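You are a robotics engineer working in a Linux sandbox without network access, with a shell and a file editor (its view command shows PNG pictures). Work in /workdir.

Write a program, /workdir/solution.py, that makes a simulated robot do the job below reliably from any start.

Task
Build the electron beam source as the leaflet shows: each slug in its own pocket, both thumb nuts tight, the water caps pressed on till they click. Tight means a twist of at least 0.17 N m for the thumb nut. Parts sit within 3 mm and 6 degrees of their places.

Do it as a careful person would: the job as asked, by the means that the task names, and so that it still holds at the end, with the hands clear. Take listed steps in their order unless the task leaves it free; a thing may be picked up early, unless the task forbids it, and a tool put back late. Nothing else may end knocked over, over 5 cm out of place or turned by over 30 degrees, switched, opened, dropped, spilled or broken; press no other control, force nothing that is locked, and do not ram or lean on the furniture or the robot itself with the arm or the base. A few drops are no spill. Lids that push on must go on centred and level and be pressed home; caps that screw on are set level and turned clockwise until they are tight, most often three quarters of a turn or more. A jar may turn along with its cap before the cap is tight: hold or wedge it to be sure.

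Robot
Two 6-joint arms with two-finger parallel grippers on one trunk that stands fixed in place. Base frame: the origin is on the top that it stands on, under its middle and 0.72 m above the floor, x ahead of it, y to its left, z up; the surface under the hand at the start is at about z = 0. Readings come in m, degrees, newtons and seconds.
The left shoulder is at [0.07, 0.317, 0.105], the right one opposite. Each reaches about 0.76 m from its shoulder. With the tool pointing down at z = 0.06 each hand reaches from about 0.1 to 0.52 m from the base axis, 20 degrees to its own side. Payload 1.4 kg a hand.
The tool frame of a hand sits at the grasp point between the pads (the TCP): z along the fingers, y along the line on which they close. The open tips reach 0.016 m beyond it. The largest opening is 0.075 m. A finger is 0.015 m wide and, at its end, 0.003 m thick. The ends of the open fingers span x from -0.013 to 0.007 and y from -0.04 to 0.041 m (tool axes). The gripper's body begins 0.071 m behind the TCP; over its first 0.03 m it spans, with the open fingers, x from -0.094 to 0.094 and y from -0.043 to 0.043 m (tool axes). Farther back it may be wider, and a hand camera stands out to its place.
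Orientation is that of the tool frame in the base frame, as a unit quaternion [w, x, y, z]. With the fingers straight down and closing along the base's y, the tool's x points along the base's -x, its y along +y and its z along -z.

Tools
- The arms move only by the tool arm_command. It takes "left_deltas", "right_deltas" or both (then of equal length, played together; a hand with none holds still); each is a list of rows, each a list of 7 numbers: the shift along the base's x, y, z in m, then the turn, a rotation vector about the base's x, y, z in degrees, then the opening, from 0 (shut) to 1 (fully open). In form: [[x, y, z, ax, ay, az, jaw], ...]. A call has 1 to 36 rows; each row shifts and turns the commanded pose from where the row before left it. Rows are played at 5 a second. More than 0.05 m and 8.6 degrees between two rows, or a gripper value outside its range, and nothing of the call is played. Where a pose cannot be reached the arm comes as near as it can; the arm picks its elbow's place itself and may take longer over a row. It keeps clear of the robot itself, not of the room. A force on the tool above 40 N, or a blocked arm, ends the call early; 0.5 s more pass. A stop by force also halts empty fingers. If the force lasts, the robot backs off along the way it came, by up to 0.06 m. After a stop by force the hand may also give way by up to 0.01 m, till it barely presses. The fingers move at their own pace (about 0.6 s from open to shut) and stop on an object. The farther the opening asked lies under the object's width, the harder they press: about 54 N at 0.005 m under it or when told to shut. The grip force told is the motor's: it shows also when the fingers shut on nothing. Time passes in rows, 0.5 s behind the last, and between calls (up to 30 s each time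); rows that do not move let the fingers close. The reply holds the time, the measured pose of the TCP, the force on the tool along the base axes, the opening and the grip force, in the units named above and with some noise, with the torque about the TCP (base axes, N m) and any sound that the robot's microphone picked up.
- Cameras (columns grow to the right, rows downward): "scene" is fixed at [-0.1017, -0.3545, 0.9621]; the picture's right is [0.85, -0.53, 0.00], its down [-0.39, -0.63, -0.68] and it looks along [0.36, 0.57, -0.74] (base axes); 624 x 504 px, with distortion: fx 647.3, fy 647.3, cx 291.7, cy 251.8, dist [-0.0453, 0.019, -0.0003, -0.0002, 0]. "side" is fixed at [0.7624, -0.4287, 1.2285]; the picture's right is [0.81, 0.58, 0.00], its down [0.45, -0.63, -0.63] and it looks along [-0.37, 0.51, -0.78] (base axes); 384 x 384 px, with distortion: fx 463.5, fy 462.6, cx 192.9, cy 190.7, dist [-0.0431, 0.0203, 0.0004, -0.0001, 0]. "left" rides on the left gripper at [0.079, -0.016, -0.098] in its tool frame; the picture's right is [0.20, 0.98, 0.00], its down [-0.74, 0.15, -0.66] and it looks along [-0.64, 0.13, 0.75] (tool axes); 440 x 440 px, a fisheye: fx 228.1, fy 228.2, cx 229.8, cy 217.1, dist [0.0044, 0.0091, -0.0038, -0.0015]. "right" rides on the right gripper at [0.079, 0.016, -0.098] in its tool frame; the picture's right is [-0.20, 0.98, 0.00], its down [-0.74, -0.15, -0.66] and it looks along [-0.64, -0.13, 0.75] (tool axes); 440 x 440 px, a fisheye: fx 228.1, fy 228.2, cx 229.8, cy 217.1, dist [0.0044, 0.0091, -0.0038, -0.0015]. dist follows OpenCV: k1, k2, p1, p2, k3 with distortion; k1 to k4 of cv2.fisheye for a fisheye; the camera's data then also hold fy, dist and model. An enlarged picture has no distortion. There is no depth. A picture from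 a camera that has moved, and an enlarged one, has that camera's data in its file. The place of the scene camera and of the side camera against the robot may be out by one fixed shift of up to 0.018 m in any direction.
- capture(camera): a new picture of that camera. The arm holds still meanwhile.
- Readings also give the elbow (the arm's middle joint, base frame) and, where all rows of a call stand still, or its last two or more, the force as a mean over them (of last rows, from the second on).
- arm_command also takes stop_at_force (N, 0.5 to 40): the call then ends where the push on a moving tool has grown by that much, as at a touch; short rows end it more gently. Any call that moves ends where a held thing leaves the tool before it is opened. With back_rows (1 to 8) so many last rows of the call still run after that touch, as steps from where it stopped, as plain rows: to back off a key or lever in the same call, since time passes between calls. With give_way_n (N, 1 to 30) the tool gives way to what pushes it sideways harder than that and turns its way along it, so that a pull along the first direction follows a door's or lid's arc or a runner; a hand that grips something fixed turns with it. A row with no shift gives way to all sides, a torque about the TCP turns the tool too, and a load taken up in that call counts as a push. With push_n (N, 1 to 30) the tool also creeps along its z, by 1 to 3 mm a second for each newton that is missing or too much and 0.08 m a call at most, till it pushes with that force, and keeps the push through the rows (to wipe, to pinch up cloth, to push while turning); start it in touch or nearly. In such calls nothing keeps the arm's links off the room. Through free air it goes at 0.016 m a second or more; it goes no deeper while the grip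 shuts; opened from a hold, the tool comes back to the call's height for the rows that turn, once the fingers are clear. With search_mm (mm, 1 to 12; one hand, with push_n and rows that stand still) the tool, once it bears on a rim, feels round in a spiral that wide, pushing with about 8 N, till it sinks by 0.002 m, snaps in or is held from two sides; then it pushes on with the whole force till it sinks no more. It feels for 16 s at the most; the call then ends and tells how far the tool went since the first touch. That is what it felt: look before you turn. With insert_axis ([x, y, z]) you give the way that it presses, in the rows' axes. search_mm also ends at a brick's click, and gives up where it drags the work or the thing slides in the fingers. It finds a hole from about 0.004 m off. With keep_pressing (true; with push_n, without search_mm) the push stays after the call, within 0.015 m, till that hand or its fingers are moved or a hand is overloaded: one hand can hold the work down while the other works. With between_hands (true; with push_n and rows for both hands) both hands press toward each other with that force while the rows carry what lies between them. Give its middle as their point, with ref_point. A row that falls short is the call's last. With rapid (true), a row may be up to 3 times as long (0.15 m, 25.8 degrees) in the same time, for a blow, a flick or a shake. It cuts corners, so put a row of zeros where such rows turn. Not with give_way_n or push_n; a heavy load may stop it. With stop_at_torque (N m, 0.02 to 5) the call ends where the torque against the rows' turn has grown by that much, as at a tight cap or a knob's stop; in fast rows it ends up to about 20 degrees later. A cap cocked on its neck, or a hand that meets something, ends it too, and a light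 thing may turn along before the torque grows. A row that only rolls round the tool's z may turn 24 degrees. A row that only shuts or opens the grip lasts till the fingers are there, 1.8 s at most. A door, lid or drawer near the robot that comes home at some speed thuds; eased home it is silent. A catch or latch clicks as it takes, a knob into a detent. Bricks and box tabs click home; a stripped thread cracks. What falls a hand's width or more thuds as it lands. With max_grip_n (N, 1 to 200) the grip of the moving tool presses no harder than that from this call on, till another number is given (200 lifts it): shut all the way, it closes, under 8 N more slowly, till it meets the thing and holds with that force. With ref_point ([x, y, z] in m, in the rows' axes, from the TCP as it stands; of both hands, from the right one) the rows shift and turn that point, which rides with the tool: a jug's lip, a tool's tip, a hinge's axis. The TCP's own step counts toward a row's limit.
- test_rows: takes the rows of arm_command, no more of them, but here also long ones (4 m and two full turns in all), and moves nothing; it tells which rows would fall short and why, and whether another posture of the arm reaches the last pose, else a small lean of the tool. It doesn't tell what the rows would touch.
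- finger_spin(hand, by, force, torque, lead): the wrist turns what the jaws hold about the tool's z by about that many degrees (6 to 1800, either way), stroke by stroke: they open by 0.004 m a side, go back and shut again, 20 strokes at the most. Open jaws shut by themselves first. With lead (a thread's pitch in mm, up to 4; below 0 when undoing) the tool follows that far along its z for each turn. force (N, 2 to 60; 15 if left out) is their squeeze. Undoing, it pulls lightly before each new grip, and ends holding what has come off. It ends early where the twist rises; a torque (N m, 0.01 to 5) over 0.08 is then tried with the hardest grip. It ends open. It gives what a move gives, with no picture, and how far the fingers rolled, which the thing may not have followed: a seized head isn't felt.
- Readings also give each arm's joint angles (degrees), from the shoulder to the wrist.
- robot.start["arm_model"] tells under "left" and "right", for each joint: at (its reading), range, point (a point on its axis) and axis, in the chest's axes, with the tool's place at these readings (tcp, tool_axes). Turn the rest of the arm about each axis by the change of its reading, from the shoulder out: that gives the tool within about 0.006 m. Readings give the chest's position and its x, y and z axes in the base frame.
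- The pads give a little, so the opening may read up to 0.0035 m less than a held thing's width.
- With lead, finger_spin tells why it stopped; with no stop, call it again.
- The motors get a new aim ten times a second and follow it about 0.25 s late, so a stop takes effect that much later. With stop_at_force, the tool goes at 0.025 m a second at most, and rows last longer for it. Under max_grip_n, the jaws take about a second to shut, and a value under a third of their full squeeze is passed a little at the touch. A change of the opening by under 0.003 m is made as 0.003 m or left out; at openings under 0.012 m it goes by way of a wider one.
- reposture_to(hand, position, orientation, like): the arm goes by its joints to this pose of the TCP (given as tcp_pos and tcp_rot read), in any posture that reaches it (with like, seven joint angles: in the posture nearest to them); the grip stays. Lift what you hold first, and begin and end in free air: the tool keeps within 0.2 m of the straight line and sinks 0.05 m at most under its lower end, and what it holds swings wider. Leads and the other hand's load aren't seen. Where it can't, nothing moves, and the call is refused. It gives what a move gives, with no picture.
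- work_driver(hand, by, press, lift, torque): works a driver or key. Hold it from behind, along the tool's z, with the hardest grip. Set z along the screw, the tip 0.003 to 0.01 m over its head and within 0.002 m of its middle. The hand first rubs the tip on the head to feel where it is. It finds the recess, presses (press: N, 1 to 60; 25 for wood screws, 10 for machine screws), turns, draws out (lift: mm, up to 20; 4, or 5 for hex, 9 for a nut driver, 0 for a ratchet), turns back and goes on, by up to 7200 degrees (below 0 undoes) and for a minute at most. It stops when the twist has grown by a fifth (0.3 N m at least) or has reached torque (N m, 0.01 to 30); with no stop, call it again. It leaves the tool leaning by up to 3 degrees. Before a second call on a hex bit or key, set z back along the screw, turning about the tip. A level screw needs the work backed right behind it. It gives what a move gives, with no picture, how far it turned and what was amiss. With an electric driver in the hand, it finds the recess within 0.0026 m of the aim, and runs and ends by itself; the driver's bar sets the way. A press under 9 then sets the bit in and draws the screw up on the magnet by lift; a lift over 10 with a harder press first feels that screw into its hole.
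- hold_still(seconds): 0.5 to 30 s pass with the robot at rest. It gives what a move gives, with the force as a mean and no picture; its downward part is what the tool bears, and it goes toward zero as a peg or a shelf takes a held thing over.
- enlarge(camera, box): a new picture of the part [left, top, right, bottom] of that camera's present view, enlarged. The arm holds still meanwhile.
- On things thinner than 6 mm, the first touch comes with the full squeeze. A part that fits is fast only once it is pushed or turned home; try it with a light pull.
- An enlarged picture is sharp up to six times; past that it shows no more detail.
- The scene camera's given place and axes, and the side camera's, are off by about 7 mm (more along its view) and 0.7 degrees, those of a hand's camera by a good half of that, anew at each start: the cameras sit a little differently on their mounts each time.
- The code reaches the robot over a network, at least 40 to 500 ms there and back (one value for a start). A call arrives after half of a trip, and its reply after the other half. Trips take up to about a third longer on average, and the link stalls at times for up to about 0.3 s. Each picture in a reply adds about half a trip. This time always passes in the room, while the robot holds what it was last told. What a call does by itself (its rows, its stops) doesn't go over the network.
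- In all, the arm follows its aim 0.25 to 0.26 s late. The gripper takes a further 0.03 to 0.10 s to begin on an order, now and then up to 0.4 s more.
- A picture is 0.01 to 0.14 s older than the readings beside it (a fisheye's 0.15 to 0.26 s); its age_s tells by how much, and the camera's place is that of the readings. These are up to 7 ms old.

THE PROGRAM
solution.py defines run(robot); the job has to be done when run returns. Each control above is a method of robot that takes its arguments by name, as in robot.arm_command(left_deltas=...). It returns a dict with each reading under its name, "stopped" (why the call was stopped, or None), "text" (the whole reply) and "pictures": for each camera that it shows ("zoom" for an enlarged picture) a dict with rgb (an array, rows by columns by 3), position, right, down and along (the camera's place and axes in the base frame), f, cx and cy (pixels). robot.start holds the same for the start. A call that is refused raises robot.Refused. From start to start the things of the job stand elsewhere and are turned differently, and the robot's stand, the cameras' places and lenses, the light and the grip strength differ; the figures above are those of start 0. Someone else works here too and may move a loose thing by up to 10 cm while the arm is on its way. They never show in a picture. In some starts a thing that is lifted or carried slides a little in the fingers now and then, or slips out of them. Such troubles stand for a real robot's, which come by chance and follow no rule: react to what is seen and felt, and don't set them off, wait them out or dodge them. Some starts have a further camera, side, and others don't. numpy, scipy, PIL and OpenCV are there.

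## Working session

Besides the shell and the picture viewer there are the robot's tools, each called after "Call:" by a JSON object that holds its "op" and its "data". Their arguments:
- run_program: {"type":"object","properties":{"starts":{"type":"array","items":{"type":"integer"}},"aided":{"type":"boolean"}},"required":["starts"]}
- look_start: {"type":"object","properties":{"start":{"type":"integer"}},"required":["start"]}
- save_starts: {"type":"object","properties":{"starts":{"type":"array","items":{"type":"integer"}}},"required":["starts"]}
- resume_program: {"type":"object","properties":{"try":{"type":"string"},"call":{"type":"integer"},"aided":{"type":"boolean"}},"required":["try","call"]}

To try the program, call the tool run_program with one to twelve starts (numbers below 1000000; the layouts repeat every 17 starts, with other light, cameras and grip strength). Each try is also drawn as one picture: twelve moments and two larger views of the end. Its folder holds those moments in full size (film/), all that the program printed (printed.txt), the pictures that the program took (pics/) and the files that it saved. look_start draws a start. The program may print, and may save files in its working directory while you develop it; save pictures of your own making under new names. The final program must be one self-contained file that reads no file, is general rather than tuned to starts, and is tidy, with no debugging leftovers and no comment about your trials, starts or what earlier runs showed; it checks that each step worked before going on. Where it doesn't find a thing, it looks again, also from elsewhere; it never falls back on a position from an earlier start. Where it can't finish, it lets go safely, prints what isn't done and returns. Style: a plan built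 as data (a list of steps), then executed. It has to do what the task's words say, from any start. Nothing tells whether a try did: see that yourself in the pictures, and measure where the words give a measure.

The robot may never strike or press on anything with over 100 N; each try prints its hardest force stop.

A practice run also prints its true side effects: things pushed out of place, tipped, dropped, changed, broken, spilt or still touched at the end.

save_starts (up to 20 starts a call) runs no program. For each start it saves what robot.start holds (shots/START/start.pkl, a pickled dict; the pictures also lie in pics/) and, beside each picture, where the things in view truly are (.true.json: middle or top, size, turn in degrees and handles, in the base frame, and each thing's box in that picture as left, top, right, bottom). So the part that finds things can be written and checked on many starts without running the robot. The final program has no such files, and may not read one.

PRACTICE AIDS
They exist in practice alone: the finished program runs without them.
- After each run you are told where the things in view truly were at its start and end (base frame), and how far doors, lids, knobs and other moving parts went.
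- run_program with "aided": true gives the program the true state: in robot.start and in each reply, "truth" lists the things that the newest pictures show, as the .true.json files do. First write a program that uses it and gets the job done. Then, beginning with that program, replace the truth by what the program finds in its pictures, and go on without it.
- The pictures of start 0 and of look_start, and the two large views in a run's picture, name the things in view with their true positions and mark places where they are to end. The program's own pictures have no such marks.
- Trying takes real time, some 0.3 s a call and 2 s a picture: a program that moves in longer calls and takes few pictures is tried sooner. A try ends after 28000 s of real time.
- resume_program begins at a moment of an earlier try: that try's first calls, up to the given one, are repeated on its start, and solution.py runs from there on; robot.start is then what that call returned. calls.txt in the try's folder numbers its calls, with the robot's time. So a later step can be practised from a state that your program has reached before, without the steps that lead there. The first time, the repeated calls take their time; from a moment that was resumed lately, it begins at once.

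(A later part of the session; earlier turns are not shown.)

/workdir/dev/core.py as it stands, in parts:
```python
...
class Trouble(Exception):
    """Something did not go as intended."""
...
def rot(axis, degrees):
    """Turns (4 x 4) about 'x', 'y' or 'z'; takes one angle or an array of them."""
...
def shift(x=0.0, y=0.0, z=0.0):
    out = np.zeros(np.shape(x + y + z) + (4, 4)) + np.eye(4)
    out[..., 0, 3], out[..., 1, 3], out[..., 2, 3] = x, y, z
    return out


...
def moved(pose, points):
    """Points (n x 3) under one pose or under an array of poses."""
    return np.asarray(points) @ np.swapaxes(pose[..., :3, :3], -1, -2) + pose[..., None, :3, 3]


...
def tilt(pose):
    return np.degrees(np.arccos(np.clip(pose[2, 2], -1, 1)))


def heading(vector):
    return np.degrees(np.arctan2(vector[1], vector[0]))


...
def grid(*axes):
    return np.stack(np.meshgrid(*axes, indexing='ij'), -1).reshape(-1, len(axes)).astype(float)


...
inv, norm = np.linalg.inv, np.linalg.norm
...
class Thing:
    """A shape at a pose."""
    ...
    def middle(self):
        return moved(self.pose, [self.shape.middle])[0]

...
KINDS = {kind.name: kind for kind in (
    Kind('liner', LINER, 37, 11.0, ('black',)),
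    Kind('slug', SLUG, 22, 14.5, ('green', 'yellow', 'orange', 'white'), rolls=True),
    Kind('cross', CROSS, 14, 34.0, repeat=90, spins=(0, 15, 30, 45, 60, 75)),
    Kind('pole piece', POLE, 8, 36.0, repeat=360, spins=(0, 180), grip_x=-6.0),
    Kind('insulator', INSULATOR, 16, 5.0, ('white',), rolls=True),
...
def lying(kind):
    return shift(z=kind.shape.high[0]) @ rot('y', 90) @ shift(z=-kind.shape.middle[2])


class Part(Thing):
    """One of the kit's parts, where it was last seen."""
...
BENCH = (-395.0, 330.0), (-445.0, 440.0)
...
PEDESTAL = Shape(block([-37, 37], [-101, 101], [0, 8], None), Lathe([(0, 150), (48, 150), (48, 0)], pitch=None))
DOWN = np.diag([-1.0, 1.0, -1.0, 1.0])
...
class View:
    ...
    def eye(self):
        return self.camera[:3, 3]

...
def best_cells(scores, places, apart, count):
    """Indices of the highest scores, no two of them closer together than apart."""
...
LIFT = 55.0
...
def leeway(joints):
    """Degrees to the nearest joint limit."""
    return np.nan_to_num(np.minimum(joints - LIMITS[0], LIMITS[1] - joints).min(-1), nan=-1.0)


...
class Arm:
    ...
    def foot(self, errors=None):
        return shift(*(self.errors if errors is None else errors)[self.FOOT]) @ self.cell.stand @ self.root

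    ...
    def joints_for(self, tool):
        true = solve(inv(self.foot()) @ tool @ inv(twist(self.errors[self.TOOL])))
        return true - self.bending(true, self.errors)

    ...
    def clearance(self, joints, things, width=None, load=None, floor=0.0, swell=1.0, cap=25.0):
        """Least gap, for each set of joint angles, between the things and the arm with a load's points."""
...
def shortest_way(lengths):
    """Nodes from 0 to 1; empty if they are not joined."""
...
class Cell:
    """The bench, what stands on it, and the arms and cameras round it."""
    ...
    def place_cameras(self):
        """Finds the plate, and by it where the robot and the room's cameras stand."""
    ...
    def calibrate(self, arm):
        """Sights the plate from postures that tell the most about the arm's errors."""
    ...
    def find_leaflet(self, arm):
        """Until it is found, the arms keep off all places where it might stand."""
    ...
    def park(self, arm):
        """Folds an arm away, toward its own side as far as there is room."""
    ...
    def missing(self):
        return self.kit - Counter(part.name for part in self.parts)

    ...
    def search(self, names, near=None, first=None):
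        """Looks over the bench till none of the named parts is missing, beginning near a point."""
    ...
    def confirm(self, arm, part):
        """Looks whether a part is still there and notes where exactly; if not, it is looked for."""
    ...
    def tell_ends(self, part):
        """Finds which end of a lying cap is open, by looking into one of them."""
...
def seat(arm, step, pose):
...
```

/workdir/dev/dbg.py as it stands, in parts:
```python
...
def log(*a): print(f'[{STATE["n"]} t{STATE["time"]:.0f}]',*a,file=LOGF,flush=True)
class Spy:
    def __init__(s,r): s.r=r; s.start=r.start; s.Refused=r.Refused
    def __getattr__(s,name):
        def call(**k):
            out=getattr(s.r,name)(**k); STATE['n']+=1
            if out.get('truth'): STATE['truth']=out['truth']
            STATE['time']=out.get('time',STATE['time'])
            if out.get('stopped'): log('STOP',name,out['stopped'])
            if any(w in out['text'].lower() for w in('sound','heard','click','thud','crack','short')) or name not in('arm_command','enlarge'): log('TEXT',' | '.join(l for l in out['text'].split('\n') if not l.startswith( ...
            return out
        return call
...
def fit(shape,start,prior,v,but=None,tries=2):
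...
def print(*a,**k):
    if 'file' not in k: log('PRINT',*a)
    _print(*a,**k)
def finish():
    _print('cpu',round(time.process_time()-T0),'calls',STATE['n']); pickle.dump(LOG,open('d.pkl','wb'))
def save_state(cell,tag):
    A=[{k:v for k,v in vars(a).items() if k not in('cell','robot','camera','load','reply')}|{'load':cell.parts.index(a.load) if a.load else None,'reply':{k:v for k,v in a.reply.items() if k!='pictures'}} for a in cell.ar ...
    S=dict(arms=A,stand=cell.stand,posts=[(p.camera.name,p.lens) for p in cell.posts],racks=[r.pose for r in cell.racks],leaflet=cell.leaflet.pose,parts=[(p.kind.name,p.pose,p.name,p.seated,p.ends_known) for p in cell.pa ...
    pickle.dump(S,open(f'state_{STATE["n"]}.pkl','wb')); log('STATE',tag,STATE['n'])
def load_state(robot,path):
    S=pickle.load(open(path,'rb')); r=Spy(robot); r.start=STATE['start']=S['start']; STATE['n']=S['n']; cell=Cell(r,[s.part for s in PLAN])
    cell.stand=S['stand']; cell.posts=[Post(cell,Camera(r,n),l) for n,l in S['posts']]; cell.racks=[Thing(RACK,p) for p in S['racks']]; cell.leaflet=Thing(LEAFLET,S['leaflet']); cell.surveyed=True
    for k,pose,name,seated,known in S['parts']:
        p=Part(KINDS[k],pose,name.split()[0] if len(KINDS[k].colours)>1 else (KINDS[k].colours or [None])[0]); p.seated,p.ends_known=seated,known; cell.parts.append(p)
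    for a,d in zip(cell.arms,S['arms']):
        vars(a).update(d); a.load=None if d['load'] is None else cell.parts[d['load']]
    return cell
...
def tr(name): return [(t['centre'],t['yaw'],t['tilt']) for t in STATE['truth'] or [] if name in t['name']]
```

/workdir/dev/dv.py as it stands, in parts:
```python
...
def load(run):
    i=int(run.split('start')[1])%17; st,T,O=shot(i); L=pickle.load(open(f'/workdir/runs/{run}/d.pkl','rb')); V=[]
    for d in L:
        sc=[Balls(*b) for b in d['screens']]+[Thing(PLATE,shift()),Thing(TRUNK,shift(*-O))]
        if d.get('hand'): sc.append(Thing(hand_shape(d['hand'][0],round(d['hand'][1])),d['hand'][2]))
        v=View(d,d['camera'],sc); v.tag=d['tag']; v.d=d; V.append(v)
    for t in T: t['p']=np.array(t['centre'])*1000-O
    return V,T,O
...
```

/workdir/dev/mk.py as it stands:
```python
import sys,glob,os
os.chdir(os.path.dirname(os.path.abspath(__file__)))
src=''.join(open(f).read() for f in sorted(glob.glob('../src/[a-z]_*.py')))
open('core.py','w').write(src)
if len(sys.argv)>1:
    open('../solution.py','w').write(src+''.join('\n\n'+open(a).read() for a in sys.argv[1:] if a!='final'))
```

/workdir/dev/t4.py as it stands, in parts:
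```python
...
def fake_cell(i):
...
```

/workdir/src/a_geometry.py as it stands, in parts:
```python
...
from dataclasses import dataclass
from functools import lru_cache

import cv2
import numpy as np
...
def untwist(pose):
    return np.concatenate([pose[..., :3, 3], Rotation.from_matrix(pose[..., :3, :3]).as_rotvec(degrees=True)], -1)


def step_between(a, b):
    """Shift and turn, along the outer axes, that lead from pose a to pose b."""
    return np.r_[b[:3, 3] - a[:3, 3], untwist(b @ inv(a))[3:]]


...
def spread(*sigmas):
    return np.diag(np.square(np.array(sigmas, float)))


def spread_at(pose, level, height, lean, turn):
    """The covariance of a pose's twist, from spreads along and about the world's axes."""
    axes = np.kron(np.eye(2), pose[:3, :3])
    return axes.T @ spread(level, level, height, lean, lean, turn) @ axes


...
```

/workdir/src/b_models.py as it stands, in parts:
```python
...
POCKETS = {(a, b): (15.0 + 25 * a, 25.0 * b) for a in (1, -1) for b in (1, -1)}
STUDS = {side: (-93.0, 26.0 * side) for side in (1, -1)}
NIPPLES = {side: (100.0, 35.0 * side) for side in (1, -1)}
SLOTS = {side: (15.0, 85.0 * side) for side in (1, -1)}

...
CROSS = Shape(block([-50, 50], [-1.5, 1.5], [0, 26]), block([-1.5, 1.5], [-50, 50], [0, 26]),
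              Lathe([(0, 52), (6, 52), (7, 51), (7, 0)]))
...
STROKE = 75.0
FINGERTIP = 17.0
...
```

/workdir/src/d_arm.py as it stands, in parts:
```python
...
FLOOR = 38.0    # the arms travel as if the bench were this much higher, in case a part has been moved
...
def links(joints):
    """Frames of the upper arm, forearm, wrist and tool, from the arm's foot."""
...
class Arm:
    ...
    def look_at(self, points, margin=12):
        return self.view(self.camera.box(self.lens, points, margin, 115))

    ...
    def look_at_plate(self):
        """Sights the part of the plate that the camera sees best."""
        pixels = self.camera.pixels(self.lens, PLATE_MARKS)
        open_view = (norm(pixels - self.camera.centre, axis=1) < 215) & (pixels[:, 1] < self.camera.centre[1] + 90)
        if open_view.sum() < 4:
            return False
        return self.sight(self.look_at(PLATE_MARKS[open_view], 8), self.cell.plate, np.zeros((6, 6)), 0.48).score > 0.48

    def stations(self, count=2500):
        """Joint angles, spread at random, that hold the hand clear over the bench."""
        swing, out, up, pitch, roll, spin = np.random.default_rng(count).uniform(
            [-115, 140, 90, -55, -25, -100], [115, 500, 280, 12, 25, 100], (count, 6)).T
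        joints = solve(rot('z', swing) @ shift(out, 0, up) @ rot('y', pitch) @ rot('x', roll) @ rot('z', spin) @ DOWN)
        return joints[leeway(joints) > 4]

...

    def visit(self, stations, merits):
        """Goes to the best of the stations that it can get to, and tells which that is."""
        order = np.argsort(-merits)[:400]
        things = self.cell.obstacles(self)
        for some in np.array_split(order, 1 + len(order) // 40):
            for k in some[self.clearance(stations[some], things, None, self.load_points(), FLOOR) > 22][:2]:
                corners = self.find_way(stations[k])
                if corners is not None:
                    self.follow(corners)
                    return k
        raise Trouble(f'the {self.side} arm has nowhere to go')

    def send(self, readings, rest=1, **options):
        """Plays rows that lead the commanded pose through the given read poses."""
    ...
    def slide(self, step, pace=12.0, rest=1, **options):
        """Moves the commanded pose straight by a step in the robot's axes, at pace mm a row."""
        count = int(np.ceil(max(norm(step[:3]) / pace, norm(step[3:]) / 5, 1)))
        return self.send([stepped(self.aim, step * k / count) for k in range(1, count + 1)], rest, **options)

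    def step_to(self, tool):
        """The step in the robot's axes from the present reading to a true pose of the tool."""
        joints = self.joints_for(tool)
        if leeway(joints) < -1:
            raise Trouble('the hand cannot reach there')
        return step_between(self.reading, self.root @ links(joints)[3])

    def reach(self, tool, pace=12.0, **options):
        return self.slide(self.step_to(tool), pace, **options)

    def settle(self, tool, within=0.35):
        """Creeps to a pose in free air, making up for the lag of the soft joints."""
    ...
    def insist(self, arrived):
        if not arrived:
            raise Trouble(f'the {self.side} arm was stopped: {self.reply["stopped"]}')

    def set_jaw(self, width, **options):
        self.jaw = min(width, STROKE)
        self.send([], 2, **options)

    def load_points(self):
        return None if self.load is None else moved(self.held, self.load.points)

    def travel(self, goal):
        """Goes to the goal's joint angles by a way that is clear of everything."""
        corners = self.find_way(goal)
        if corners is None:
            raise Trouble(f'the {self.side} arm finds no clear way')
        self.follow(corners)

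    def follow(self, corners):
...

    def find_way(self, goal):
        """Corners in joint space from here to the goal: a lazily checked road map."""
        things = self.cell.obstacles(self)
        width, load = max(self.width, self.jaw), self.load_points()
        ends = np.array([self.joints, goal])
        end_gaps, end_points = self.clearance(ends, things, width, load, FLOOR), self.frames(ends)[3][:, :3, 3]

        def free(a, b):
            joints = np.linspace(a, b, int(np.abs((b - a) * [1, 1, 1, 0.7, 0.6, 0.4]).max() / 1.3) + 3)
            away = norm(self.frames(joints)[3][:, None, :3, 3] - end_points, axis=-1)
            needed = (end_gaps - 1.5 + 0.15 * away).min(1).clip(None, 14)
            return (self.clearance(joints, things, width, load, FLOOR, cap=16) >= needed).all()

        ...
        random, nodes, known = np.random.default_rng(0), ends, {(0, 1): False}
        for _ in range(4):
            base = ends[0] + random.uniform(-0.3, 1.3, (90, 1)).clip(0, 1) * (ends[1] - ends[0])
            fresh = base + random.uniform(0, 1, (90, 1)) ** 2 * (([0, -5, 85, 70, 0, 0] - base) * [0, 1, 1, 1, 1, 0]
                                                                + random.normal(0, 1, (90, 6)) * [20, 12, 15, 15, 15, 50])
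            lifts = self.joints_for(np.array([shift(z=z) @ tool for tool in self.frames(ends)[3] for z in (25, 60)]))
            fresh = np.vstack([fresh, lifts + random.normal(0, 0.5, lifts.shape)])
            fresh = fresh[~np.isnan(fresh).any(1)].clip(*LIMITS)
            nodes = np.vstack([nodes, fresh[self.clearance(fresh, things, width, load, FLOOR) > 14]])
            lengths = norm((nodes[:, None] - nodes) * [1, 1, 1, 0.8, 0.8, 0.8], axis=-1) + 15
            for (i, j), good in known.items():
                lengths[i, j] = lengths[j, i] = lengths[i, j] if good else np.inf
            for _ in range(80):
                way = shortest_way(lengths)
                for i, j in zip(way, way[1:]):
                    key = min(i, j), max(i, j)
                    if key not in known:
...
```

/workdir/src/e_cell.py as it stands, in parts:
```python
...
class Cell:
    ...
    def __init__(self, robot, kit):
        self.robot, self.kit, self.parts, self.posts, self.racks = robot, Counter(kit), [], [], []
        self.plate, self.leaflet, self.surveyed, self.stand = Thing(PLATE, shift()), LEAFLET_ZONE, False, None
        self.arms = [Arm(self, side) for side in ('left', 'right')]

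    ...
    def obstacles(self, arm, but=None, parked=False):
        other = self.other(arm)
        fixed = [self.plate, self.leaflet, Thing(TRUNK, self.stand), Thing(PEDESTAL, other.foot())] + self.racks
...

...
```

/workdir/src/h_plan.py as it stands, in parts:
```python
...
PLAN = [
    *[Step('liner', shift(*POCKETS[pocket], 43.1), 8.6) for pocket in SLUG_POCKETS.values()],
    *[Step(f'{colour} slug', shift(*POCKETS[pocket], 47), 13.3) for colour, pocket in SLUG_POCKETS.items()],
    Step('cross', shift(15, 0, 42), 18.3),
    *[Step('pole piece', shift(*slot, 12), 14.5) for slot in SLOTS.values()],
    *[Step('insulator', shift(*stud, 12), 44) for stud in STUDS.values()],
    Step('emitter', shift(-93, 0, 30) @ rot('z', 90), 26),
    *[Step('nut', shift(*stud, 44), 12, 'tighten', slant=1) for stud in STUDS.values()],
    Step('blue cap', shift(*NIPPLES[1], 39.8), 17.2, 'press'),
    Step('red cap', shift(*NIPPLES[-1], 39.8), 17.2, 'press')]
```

View /workdir/pics/a.png

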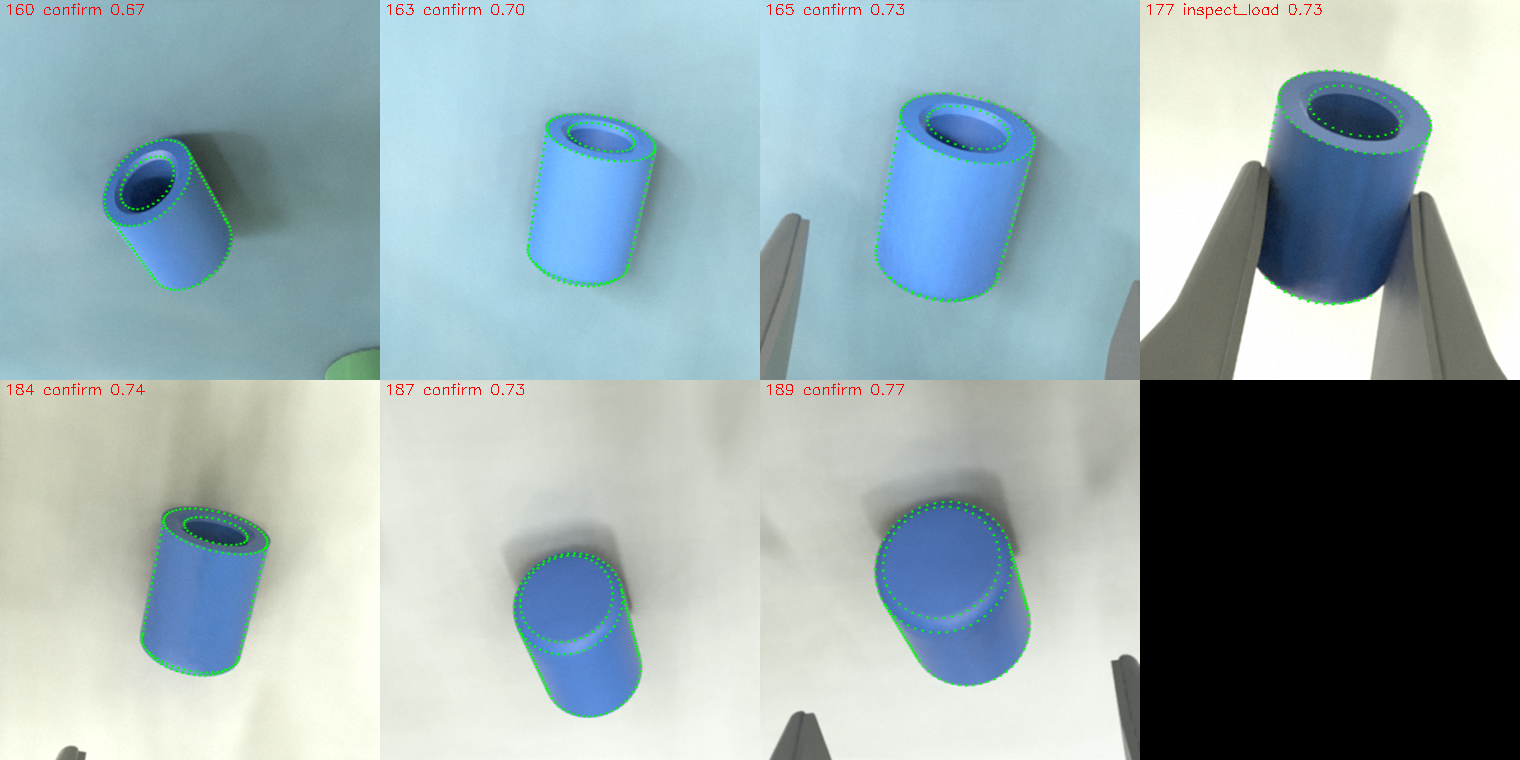

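View /workdir/runs/016_start1/film.png

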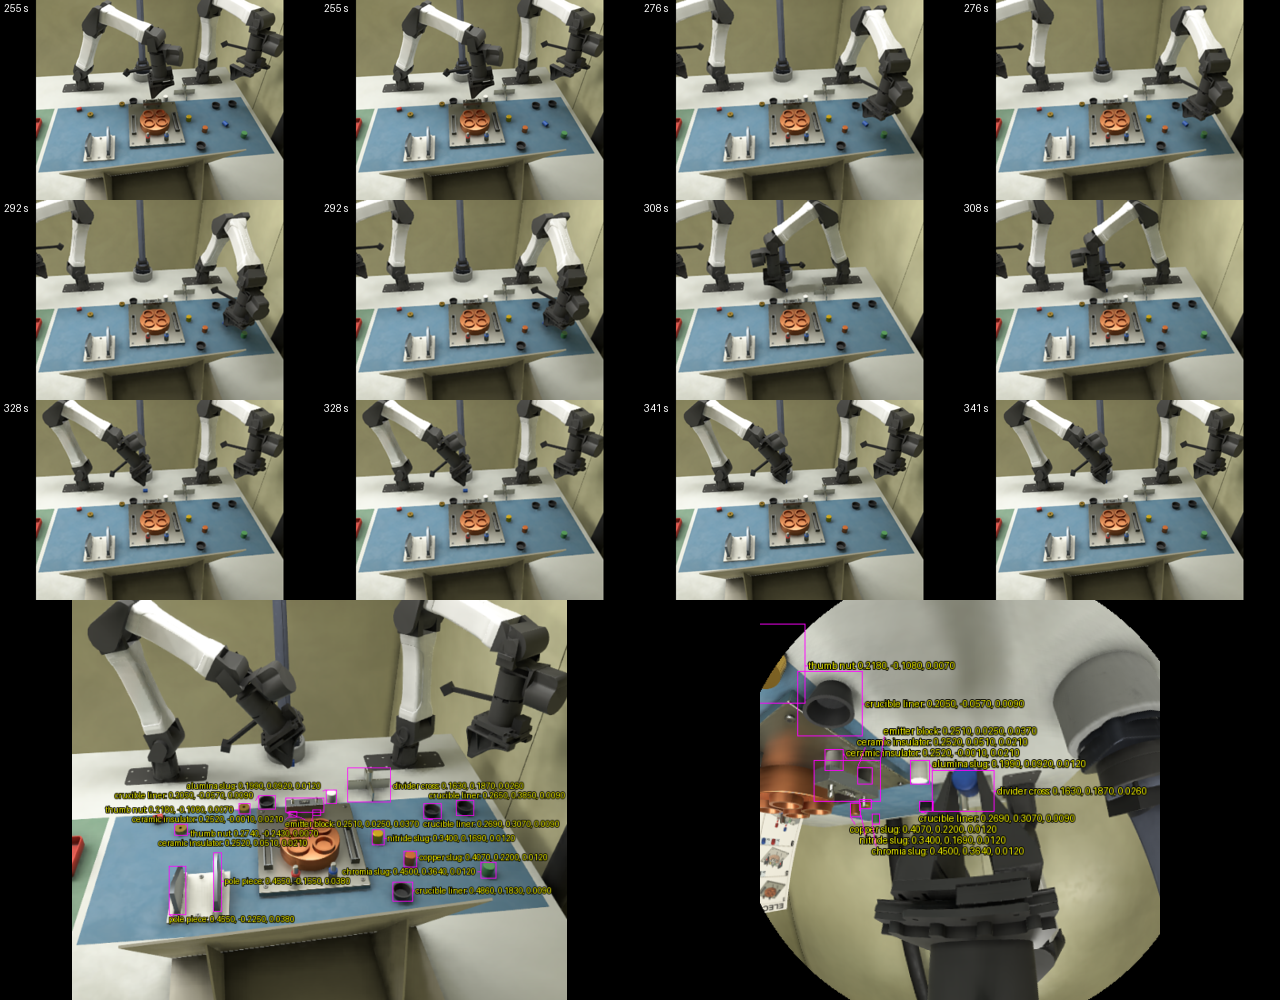

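```bash
cd /workdir/src; cat > f_route.py <<'E'


# ----------------------------------------------------------------------------------------- routes

Leg = namedtuple('Leg', 'cost part arm hold start end final')
LEAN = 14.0    # a part that was lying may be stood up leaning by this much


@lru_cache(maxsize=None)
def holds(kind):
    """Poses of the tool in the frame of a part that it holds."""
    poses = []
    for spin, pitch in grid(kind.spins, [0, 10, -10, 20, -20, 30, -30]):
        height = kind.tips + 5 * np.cos(np.radians(pitch)) + 6 * abs(np.sin(np.radians(pitch)))
        poses.append(shift(kind.grip_x, 0, height) @ rot('z', spin) @ rot('y', pitch) @ DOWN @ shift(z=-11))
    for pitch in np.outer([1, -1], [52, 58, 68, 79, 90, 102, 115]).ravel() if kind.rolls else ():
        poses.append(shift(z=kind.shape.middle[2] + 1) @ rot('y', pitch) @ DOWN @ shift(z=-12.8))
    return np.array(poses)


def twins(kind, pose):
    """The poses in which a part looks the same as in this one."""
    return pose @ rot('z', np.arange(0, 360, kind.repeat or 15))


def rate(arm, part, poses, grips, lift, taking, steepest):
    """For each grip: the cost of taking or leaving a part at the best of the poses, and that pose."""
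    tools = poses[:, None] @ grips
    low, high = arm.joints_for(tools), arm.joints_for(shift(z=lift) @ tools)
    room, slant = np.minimum(leeway(low), leeway(high)), np.degrees(np.arccos(-tools[..., 2, 2].clip(-1, 1)))
    lean = np.degrees(np.arccos(poses[:, 2, 2].clip(-1, 1)))[:, None]
    costs = np.where((room > 2.5) & (slant < steepest) & (np.abs(tools[..., 2, 1]) < 0.25),
                     0.15 * slant + (10 - room).clip(0) + np.abs(low[..., 4:]).sum(-1) / 60 + (lean - lean.min())
                     + 50 * np.abs(tools[..., 2, 1]) + (low[..., 2] - 130).clip(0) / 2, np.inf)
    for side, tool, penalty in arm.cell.shunned:
        miss = tools - tool
        costs += penalty * (side == arm.side) * ((norm(miss[..., :3, 3], axis=-1) < 12) & (norm(miss[..., :3, :3], axis=(-1, -2)) < 0.5))
    things = arm.cell.obstacles(arm, part, parked=True)
    for joints, wider, swell, least, penalty in (
            (low, 6, 1.1, 0.3, np.inf), (high, 6, 1.0, 4.0, np.inf), (low, 18 if taking else 8, 1.5, -0.4, 8.0)):
        left = np.isfinite(costs)
        if left.any():
            gaps = arm.clearance(joints[left], things, part.kind.width + wider, swell=swell, cap=6)
            costs[left] += np.where(gaps > least, 0, penalty)
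    return costs.min(0), poses[costs.argmin(0)]


def berths(cell, part):
    """Poses in which a part can be left on free bench, within easy reach of either arm or of both."""
    spots = grid(np.arange(BENCH[0][0] + 40, BENCH[0][1], 15), np.arange(BENCH[1][0] + 30, BENCH[1][1] - 30, 15), [6])
    radii, things = np.full(len(spots), norm(part.shape.high[:2])), cell.obstacles(cell.arms[0], part)[:-1]
    room = np.min([thing.gaps(spots, radii, 60) for thing in things + [Thing(PEDESTAL, cell.arms[0].foot())]], axis=0)
    local = [moved(inv(arm.foot()), spots) for arm in cell.arms]
    strain = [np.abs(norm(points[:, :2], axis=1) - 320) + (60 - points[:, 0]).clip(0) for points in local]
    chosen = {k for effort in (*strain, np.maximum(*strain))
              for k in best_cells(np.where(room > 15, room - 0.4 * effort, -np.inf), spots, 90, 3)}
    ways = [rot('z', turn) for turn in range(0, part.kind.repeat or 1, 30)]
    if tilt(part.pose) > 30 and part.kind.rolls:
        ways += [rot('z', turn) @ lying(part.kind) for turn in range(0, 360, 45)]
    return [shift(*spots[k, :2]) @ way for k in sorted(chosen) for way in ways]


def landings(part, berth):
    """The poses in which the part may be let go so that it comes to rest at the berth."""
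    poses = twins(part.kind, berth)
    if tilt(part.pose) < 30 or tilt(berth) > 45:
        return poses
    raised = shift(z=part.shape.high[0] * np.sin(np.radians(LEAN)))
    return np.vstack([poses] + [poses @ raised @ rot('y', lean) for lean in (LEAN, -LEAN)])


def first_leg(cell, part, step, relay):
    """The first leg of the best route to the step's seat: straight there, or by way of berths.

    A part that is in a hand already sets out in the grip that it has.
    """
    stops = berths(cell, part) if relay else []
    holder = next((arm for arm in cell.arms if arm.load is part), None)
    grips = np.vstack([[inv(holder.held)], holds(part.kind)]) if holder else holds(part.kind)
    takes, gives = np.full((2, 2, len(stops) + 2, len(grips)), np.inf)
    starts, ends = np.zeros((2, *takes.shape, 4, 4))
    for a, arm in enumerate(cell.arms):
        if not holder:
            takes[a, 0], starts[a, 0] = rate(arm, part, twins(part.kind, part.pose), grips, LIFT, True, 50)
        takes[a, 0, 0] = 0 if arm is holder else takes[a, 0, 0]
        gives[a, 1], ends[a, 1] = rate(arm, part, twins(part.kind, step.seat), grips, step.lift, False, step.slant)
        for k, berth in enumerate(stops, 2):
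            takes[a, k], starts[a, k] = rate(arm, part, twins(part.kind, berth), grips, LIFT, True, 41)
            gives[a, k], ends[a, k] = rate(arm, part, landings(part, berth), grips, LIFT, False, 41)
    legs = (takes[:, :, None] + gives[:, None] + 15).transpose(1, 2, 0, 3)
    way = shortest_way(legs.min((2, 3)))
    if not way:
        return None
    a, h = np.unravel_index(legs[0, way[1]].argmin(), legs.shape[2:])
    return Leg(sum(legs[i, j].min() for i, j in zip(way, way[1:])), part, cell.arms[a], grips[h],
               starts[a, 0, h], ends[a, way[1], h], way[1] == 1)


def choose_leg(cell, parts, step):
    for relay in (False, True):
        legs = [leg for leg in (first_leg(cell, part, step, relay) for part in parts) if leg]
        if legs and (relay or min(leg.cost for leg in legs) < 48):
            return min(legs, key=lambda leg: leg.cost)
    raise Trouble(f'no way is found to bring the {step.part} to its place')
E
python - <<'E'
def sub(f,a,b,n=1):
    s=open(f).read(); assert s.count(a)>=1,(f,a); open(f,'w').write(s.replace(a,b) if n==0 else s.replace(a,b,n))
sub('e_cell.py',"        self.arms = [Arm","        self.shunned = []    # side, pose of the tool and penalty, where something went wrong\n        self.arms = [Arm")
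sub('h_plan.py',"17.2, 'press')","17.2, 'press', slant=60)",0)
sub('h_plan.py',"slant=1)","slant=3)",0)
E
cd ../dev; python mk.py; cat > t11.py <<'E'
from t4 import *
for i in map(int,sys.argv[1:]):
    c=fake_cell(i); rng=np.random.default_rng(i); out=[]; t=time.time()
    c.parts=[]
    for s in PLAN[:16]:
        p=Part(KINDS[s.part.split()[-1] if 'pole' not in s.part else s.part],s.seat,s.part.split()[0]); p.seated=True; c.parts.append(p)
    base=list(c.parts)
    for step in PLAN[16:]*3:
        part=Part(KINDS['cap'],shift(rng.uniform(-150,50),rng.uniform(150,300)*np.sign(step.seat[1,3]))@rot('z',rng.uniform(0,360))@lying(KINDS['cap']),step.part.split()[0]); c.parts=base+[part]; s=''
        if c.racks[0].gaps(part.middle[None],np.zeros(1),30)<20: continue
        for k in range(5):
            try: leg=choose_leg(c,[part],step)
            except Trouble: s+='FAIL'; break
            s+=f'{leg.arm.side[0]}{np.degrees(np.arccos(-leg.hold[2,2])):.0f}'+(f'({leg.cost:.0f})' if k==0 else '')
            part.pose=leg.end if leg.final or tilt(leg.end)>45 else shift(*leg.end[:2,3])@rot('z',heading(leg.end[:,0]))
            if leg.final: break
            s+='>'
        out.append(step.part[:3]+':'+s)
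    print(i,round(time.time()-t),' '.join(out),flush=True)
E
(python t11.py 0 4 10 1 > /tmp/a.txt &  python t11.py 5 6 2 13 11 > /tmp/b.txt; wait; cat /tmp/a.txt /tmp/b.txt)
```

```text
0 35 blu:l90(49)>l58 red:l90(48)>l58 blu:l90(49)>l58 blu:l90(50)>l58 red:l58(32)
4 31 blu:l90(49)>l58 red:r58(35) blu:l90(50)>l58 red:r58(34) blu:l90(49)>l58 red:r58(34)
10 9 blu:l90(49)>l52 red:l58(41) blu:l52(35) blu:l58(32)
1 20 blu:l90(48)>l58 blu:l58(34) red:r102(56)>r58 blu:l58(38) red:r52(41)
5 18 blu:l58(36) red:r58(43) blu:l90(48)>l58 blu:l90(48)>l58 red:r52(46)
6 17 blu:l58(43) red:r58(46) blu:l58(47) red:r58(40) blu:FAIL red:r102(74)>r58
2 17 blu:l90(47)>l58 red:r58(36) blu:l58(38) red:r90(48)>r58 blu:l58(41) red:r58(31)
13 27 blu:l90(47)>l58 red:r58(38) blu:r90(51)>l58 blu:l90(48)>l58 red:r58(47)
11 32 blu:r79(54)>r58 red:FAIL blu:l90(48)>l58 red:r102(55)>l58 blu:l58(31) red:r90(52)>l58
```

```bash
cd /workdir/src; cat > g_skills.py <<'E'


# ----------------------------------------------------------------------------------------- skills

def widest_opening(arm, part, tool, wider):
    """The first of the openings at which the fingers stay clear of the part's neighbours."""
    joints, things = arm.joints_for(tool)[None], arm.cell.obstacles(arm, part)
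    gaps = np.nan_to_num([arm.clearance(joints, things, part.kind.width + extra, cap=6)[0] for extra in wider])
    return part.kind.width + next(extra for extra, gap in zip(wider, gaps) if gap > min(1.5, max(gaps) - 0.2))


def take(leg):
    """Looks at the part from close by, grips it and lifts it."""
    arm, part, cell = leg.arm, leg.part, leg.arm.cell
    arm.jaw = min(part.kind.width + 30, STROKE)
    arm.travel(arm.joints_for(shift(z=LIFT) @ leg.start @ leg.hold))
    part.pose = leg.start
    cell.confirm(arm, part)
    if norm(part.pose[:2, 3] - leg.start[:2, 3]) > 10:
        raise Trouble(f'the {part.name} has been moved')
    arm.jaw = widest_opening(arm, part, part.pose @ leg.hold, (22, 18, 14, 10, 8, 6))
    above = shift(z=(part.corners[:, 2].max() - (part.pose @ leg.hold)[2, 3] + FINGERTIP + 5).clip(10, 30))
    arm.insist(arm.reach(above @ part.pose @ leg.hold, rest=2))
    cell.confirm(arm, part)
    grip = part.pose @ leg.hold
    arm.settle(above @ grip, 0.8)
    arm.insist(arm.reach(grip, 5.0, stop_at_force=14))
    arm.settle(grip, 0.6)
    arm.set_jaw(0)
    if not -5 < arm.width - part.kind.width < 3:
        raise Trouble(f'the fingers closed to {arm.width:.0f} mm on the {part.name}')
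    arm.load, arm.held, part.seated = part, inv(arm.tool) @ part.pose, False
    arm.held[1, 3] = inv(leg.hold)[1, 3]
    arm.insist(arm.rise(LIFT, 12))


def inspect_load(arm):
    """Measures how the part sits in the fingers."""
    part = arm.load
    view = arm.look_at(moved(arm.tool @ arm.held, part.shape.corners), 14)
    axes = np.kron(np.eye(2), arm.held[:3, :3])
    free = 0.5 if part.shape is not CROSS else 4
    fits = []
    for doubt in (1, 3, 6):
        prior = axes.T @ spread(doubt, 0.4, doubt, 0.7, 3 * doubt, 1 + free) @ axes
        fits.append(fit(part.shape, part.pose, prior, view, part, tries=1 + doubt))
        if fits[-1].score > 0.7:
            break
    found = max(fits, key=lambda option: option.score)
    if found.score < 0.55:
        raise Trouble(f'the {part.name} does not show in the fingers')
    arm.held, part.pose = inv(arm.tool) @ found.pose, found.pose


def line_up(arm, pose, sight):
    """Brings the held part to a pose in free air."""
    if sight:
        arm.look_at_plate()
    before = arm.held
    inspect_load(arm)
    slip = step_between(before, arm.held)
    if norm(slip[:3]) > 7 or norm(slip[3:]) > 9:
        raise Trouble(f'the {arm.load.name} has slid in the fingers')
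    arm.settle(pose @ inv(arm.held))


def gap_under(arm, pose):
    return (arm.tool @ arm.held)[2, 3] - pose[2, 3]


def lower(arm, pose, force):
    """Lowers the held part toward a pose till it bears; tells how far above that it came to rest."""
    arm.reach(shift(z=-3) @ pose @ inv(arm.held), 4.0, rest=2, stop_at_force=force)
    arm.mind_load()
    return gap_under(arm, pose)


def feel_in(arm, pose):
    """Feels round for the hole with a part that bears on a rim, and pushes it in."""
    arm.send([], 5, push_n=10, search_mm=4, insert_axis=[0, 0, -1])
    arm.mind_load()
    return gap_under(arm, pose)


def let_go(arm, lift):
    """Opens the fingers round the part and draws the hand up."""
    part = arm.load
    part.pose = arm.tool @ arm.held
    arm.slide(step_between(arm.aim, arm.reading) * [0, 0, 1, 0, 0, 0], rest=0)
    arm.load = None
    arm.set_jaw(widest_opening(arm, part, arm.tool, (10, 8, 6)))
    arm.insist(arm.rise(lift))


def set_down(arm, pose):
    """Leaves the held part on the bench."""
    part = arm.load
    arm.travel(arm.joints_for(shift(z=LIFT) @ pose @ inv(arm.held)))
    line_up(arm, shift(z=8) @ pose, sight=False)
    lower(arm, shift(z=-2) @ pose, 8.0)
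    let_go(arm, LIFT)
    part.pose = pose if tilt(pose) > 45 else shift(*pose[:2, 3]) @ rot('z', heading(pose[:, 0]))
    arm.cell.confirm(arm, part)


def insert(arm, step, seat):
    """Lines the held part up just over where it can first touch, and lowers it in."""
    part = arm.load
    arm.travel(arm.joints_for(shift(z=step.lift) @ seat @ inv(arm.held)))
    for height in (step.depth + 4, step.depth + 2):
        line_up(arm, shift(z=height) @ seat, sight=True)
    gap = lower(arm, seat, 8.0)
    log('GAP', part.name, round(gap, 1))
    if gap > step.proud + 2.5:
        gap = feel_in(arm, seat)
        log('GAP felt', part.name, round(gap, 1))
    if gap > step.proud + 2.5:
        raise Trouble(f'the {part.name} stops {gap - step.proud:.0f} mm short')


def locate(arm, part, seat):
    """Measures how a part sits at its seat: its shift in mm and its turn in degrees."""
    part.pose = seat
    arm.look_at_plate()
    view = arm.look_at(moved(seat, part.shape.corners * [1, 1, 1.3]), 14)
    fits = []
    for doubt in (1, 3):
        fits.append(fit(part.shape, seat, spread_at(seat, 1.2 * doubt, 2 * doubt, 2 * doubt, 2 * doubt), view, part, 1 + doubt))
        if fits[-1].score > 0.72:
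            break
    found = max(fits, key=lambda option: option.score)
    if found.score < 0.55:
        arm.cell.parts.remove(part)
        raise Trouble(f'the {part.name} does not show at its place')
    part.pose = found.pose
    miss = untwist(inv(seat) @ found.pose)
    log('LOCATE', part.name, miss, round(found.score, 2), round(found.share, 2))
    return norm(part.middle - moved(seat, [part.shape.middle])[0]), norm(miss[3:] if part.kind.repeat else miss[3:5])


def verify(arm, part, seat):
    off, askew = locate(arm, part, seat)
    part.seated = off < 2.5 and askew < 5
    if not part.seated:
        raise Trouble(f'the {part.name} sits {off:.0f} mm and {askew:.0f} degrees off')


def place(arm, step, seat):
    part = arm.load
    insert(arm, step, seat)
    let_go(arm, step.lift)
    verify(arm, part, seat)


def twisting(arm):
    """The torque that resists a clockwise turn."""
    return arm.reply[arm.side + '_wrist_torque'][2]


def tighten(arm, step, seat):
    """Sets a nut on its stud, runs it down stroke by stroke and pulls it tight."""
    part, pitch = arm.load, 1.0
    insert(arm, step, seat)
    height = gap_under(arm, seat)
    let_go(arm, 2)
    part.pose = shift(z=height) @ seat
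    grip = shift(z=part.kind.tips + 17) @ DOWN
    turns = np.arange(-240, 241, 12)
    joints = arm.joints_for(seat @ rot('z', -turns) @ grip)
    free = leeway(joints) > 4
    free[free] = arm.clearance(joints[free], arm.cell.obstacles(arm, part), 40, swell=1.1, cap=6) > 0.5
    runs = [run for run in np.split(turns, np.flatnonzero(np.diff(free)) + 1) if free[turns == run[0]]]
    stroke = min(runs, key=lambda run: np.abs(run).min())[:18]

    def tools(angles, sink=0.0):
        return shift(z=max(height, 0) - np.linspace(0, sink, len(angles))) @ seat @ rot('z', -angles) @ grip

    now, running, arm.jaw = 0.0, [], part.kind.width + 12
    for _ in range(int(1.5 * 360 * (step.proud + 1) / pitch / max(np.ptp(stroke), 24))):
        arm.insist(arm.trace(tools(np.linspace(now, stroke[0], 2 + int(abs(now - stroke[0]) / 18)))))
        arm.settle(tools(stroke)[0], 1.0)
        arm.set_jaw(0)
        sink = pitch * np.ptp(stroke) / 360
        ran_free = arm.trace(tools(stroke[:-1], sink), stop_at_torque=0.12)
        now = -heading((inv(seat) @ arm.tool @ inv(grip))[:, 0])
        now += 360 * round((stroke.mean() - now) / 360)
        height -= pitch * (now - stroke[0]) / 360
        idle = np.median(running) if running else 0.05
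        log('STROKE', round(now), round(height, 1), twisting(arm), round(arm.width, 1), (arm.tool @ inv(grip))[:3, 3], arm.reply[arm.side + '_contact_force'], tr('nut'))
        if ran_free and twisting(arm) < idle + 0.12:
            running.append(twisting(arm))
        elif pull_tight(arm, tools(np.arange(now, stroke[-1], 3.0)), idle):
            break
        arm.set_jaw(part.kind.width + 12)
    else:
        raise Trouble('the nut does not get tight')
    arm.aim = arm.reading
    arm.set_jaw(part.kind.width + 12)
    arm.insist(arm.rise(step.lift))
    verify(arm, part, seat)


def pull_tight(arm, tools, idle):
    """Turns on in small steps, and tells whether the twist has got well over what is asked."""
    twists = [twisting(arm) - idle]
    arm.aim = arm.reading
    for a, b in list(zip(tools, tools[1:]))[:16]:
        arm.slide(step_between(*arm.reading_for(np.array([a, b]))), rest=2)
        twists.append(twisting(arm) - idle)
        if np.mean(twists[-2:]) > 1.7 * TIGHT:
            break
    log('PULL', np.round(twists, 2).tolist(), idle, tr('nut'))
    return len(twists) > 2 and np.convolve(twists, [0.5, 0.5], 'valid').max() > 1.35 * TIGHT or np.mean(twists[-2:]) > 1.7 * TIGHT


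def press(arm, step, seat):
    """Sets a cap on its nipple and presses on its top with the shut fingers till it clicks."""
    part = arm.load
    insert(arm, step, seat)
    log('CAP', arm.reply['text'][-200:])
    let_go(arm, step.lift)
    locate(arm, part, seat)
    tools = part.pose @ shift(z=part.shape.high[2] + FINGERTIP) @ rot('z', np.arange(0, 360, 15))[:, None] @ rot('y', [0, 10, -10, 20]) @ DOWN
    tools = tools.reshape(-1, 4, 4)
    joints = arm.joints_for(shift(z=12) @ tools)
    merits = np.minimum(leeway(joints), 15) - 0.02 * norm(joints - arm.joints, axis=1) + 300 * (-tools[:, 2, 2] - 1)
    good = leeway(joints) > 3
    arm.jaw = 0
    tool = tools[good][arm.visit(joints[good], merits[good], 5, part)]
    arm.look_at_plate()
    arm.settle(shift(z=4) @ tool)
    arm.reach(shift(z=-3) @ tool, 3.0, stop_at_force=5)
    for k in range(12):
        arm.slide(np.r_[0, 0, -2.5, 0, 0, 0], rest=2)
        log('PRESS', (inv(seat) @ arm.tool @ shift(z=FINGERTIP))[:3, 3], arm.reply[arm.side + '_mean force'], {k: v for k, v in arm.reply.items() if not k.startswith(('left', 'right', 'chest', 'truth', 'pictures', 'text'))})
        if 'click' in arm.reply['text'] or arm.reply['stopped']:
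            break
    arm.aim = arm.reading
    arm.jaw = 40
    arm.insist(arm.rise(30))
    verify(arm, part, seat)
E
cat > h_plan.py <<'E'


# ------------------------------------------------------------------------------------------- plan

@dataclass(frozen=True, eq=False)
class Step:
    skill: Callable
    part: str
    seat: np.ndarray       # the part's pose when the step is done
    depth: float           # how far it goes down from where it can first touch
    proud: float = 0.0     # how much of that is left when it has merely been set on
    slant: float = 35.0    # how far the hand may lean meanwhile

    @property
    def lift(self):
        return max(self.depth + 15, LIFT - self.seat[2, 3])


SLUG_POCKETS = {'green': (1, 1), 'yellow': (1, -1), 'white': (-1, -1), 'orange': (-1, 1)}
PLAN = [
    *[Step(place, 'liner', shift(*POCKETS[pocket], 43.1), 8.6) for pocket in SLUG_POCKETS.values()],
    *[Step(place, f'{colour} slug', shift(*POCKETS[pocket], 47), 13.3) for colour, pocket in SLUG_POCKETS.items()],
    Step(place, 'cross', shift(15, 0, 42), 18.3),
    *[Step(place, 'pole piece', shift(*slot, 12), 14.5) for slot in SLOTS.values()],
    *[Step(place, 'insulator', shift(*stud, 12), 44) for stud in STUDS.values()],
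    Step(place, 'emitter', shift(-93, 0, 30) @ rot('z', 90), 26),
    *[Step(tighten, 'nut', shift(*stud, 44), 12, proud=6.2, slant=3) for stud in STUDS.values()],
    Step(press, 'blue cap', shift(*NIPPLES[1], 39.8), 17.2, proud=7, slant=60),
    Step(press, 'red cap', shift(*NIPPLES[-1], 39.8), 17.2, proud=7, slant=60)]
E
cat > i_run.py <<'E'


def prepare(robot):
    cell = Cell(robot, [step.part for step in PLAN])
    cell.place_cameras()
    for arm in cell.arms:
        cell.calibrate(arm)
        cell.find_leaflet(arm)
        cell.park(arm)
    cell.search(cell.kit)
    cell.surveyed = True
    return cell


def advance(cell, step):
    """Brings a part for the step one leg further, and tells whether the step is done."""
    parts = [arm.load for arm in cell.arms if arm.load]
    if not parts and step.part in cell.missing():
        cell.search([step.part])
    parts = parts or [part for part in cell.parts if part.name == step.part and not part.seated]
    if not parts:
        raise Trouble(f'no {step.part} is found')
    for part in parts:
        if not part.ends_known:
            cell.tell_ends(part)
    leg = choose_leg(cell, parts, step)
    arm, tool = leg.arm, leg.start @ leg.hold
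    try:
        if not arm.load:
            cell.call(arm)
            take(leg)
        tool = leg.end @ leg.hold
        if leg.final:
            step.skill(arm, step, leg.end)
        else:
            set_down(arm, leg.end)
    except Trouble:
        cell.shunned.append((arm.side, tool, 6.0))
        raise
    return leg.final


def recover(cell):
    """Gets the hands up and clear after a trouble, and finds out what they still hold."""
    for arm in cell.arms:
        if arm.load and arm.width < arm.load.kind.width - 5:
            part, arm.load = arm.load, None
            cell.parts.remove(part)
            log('LOST', part.name, (arm.tool @ arm.held)[:3, 3], tr(part.kind.name.split()[0]))
            arm.jaw = 50
            arm.rise(max(0.0, 110 - arm.tool[2, 3]))
            cell.search([part.name], (arm.tool @ arm.held)[:3, 3], arm)
            continue
        if not arm.load and arm.width < 60:
            arm.set_jaw(arm.width + 8)
        if arm.tool[2, 3] < 105:
            arm.aim = arm.reading
            arm.rise(110 - arm.tool[2, 3])
        if arm.load:
            inspect_load(arm)


def carry_out(cell, step):
    troubled = False
    for _ in range(12):
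        try:
            if troubled:
                troubled = False
                recover(cell)
            if advance(cell, step):
                return
        except Trouble as trouble:
            print(f'{step.part}: {trouble}')
            troubled = True
    raise Trouble('too many tries')
E
python - <<'E'
def sub(f,a,b,n=1):
    s=open(f).read(); assert s.count(a)>=1,(f,a); open(f,'w').write(s.replace(a,b) if n==0 else s.replace(a,b,n))
sub('a_geometry.py',"from functools import lru_cache\n","from functools import lru_cache\nfrom typing import Callable\n")
sub('b_models.py',"SLOTS = {","TIGHT = 0.17    # N m, for a thumb nut\nSLOTS = {")
sub('d_arm.py','''    def visit(self, stations, merits):
        """Goes to the best of the stations that it can get to, and tells which that is."""
        order = np.argsort(-merits)[:400]
        things = self.cell.obstacles(self)
        for some in np.array_split(order, 1 + len(order) // 40):
            for k in some[self.clearance(stations[some], things, None, self.load_points(), FLOOR) > 22][:2]:''','''    def visit(self, stations, merits, room=22.0, but=None):
        """Goes to the best of the stations that it can get to, and tells which that is."""
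        order = np.argsort(-merits)[:400]
        things = self.cell.obstacles(self, but)
        for some in np.array_split(order, 1 + len(order) // 40):
            for k in some[self.clearance(stations[some], things, None, self.load_points(), FLOOR) > room][:2]:''')
sub('d_arm.py','''    def step_to(self, tool):
        """The step in the robot's axes from the present reading to a true pose of the tool."""
        joints = self.joints_for(tool)
        if leeway(joints) < -1:
            raise Trouble('the hand cannot reach there')
        return step_between(self.reading, self.root @ links(joints)[3])
''','''    def rise(self, height, pace=8.0):
        return self.slide(np.r_[0, 0, height, 0, 0, 0], pace)

    def reading_for(self, tool):
        joints = self.joints_for(tool)
        if np.min(leeway(joints)) < -1:
            raise Trouble('the hand cannot reach there')
        return self.root @ links(joints)[3]

    def step_to(self, tool):
        """The step in the robot's axes from the present reading to a true pose of the tool."""
        return step_between(self.reading, self.reading_for(tool))

    def trace(self, tools, **options):
        """Leads the tool through true poses, one to a row, as high over them as it is commanded now."""
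        lead = shift(z=np.clip(self.aim[2, 3] - self.reading[2, 3], -2, 10))
        return self.send(list(lead @ self.reading_for(tools)), **options)
''')
sub('d_arm.py','''    def set_jaw(self''','''    def mind_load(self):
        if self.width < self.load.kind.width - 5:
            raise Trouble(f'the {self.load.name} has left the fingers')

    def set_jaw(self''')
sub('d_arm.py',"needed = (end_gaps - 1.5 + 0.15 * away).min(1).clip(None, 14)","needed = (end_gaps - 1.5 + margin / 90 * away).min(1).clip(None, margin)")
sub('d_arm.py','''        corners = self.find_way(goal)
        if corners is None:
            raise Trouble(f'the {self.side} arm finds no clear way')
        self.follow(corners)
''','''        for margin in (14.0, 6.0) if leeway(goal) > -1 else ():
            corners = self.find_way(goal, margin)
            if corners is not None:
                return self.follow(corners)
        raise Trouble(f'the {self.side} arm finds no clear way')
''')
sub('d_arm.py',"def find_way(self, goal):","def find_way(self, goal, margin=14.0):")
sub('d_arm.py',"load, FLOOR) > 14]","load, FLOOR) > margin]")
sub('../dev/dbg.py',"if any(w in","if name not in('arm_command','enlarge') or any(k not in KEYS and not k.startswith(('left','right','chest')) for k in out) or any(w in")
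sub('../dev/dbg.py',"class Spy:","KEYS=('stopped','text','time','truth','pictures')\nclass Spy:")
E
cd ../dev; cat > x5.py <<'E'
def run(robot):
    try:
        cell=load_state(robot,'/workdir/runs/012_start1/state_157.pkl')
        for k in (14,15,16,17): carry_out(cell,PLAN[k]); save_state(cell,k+1)
    except Trouble as e: print('gave up',e)
    finally: finish()
E
python mk.py dbg.py x5.py
```

```text
(no output)
```

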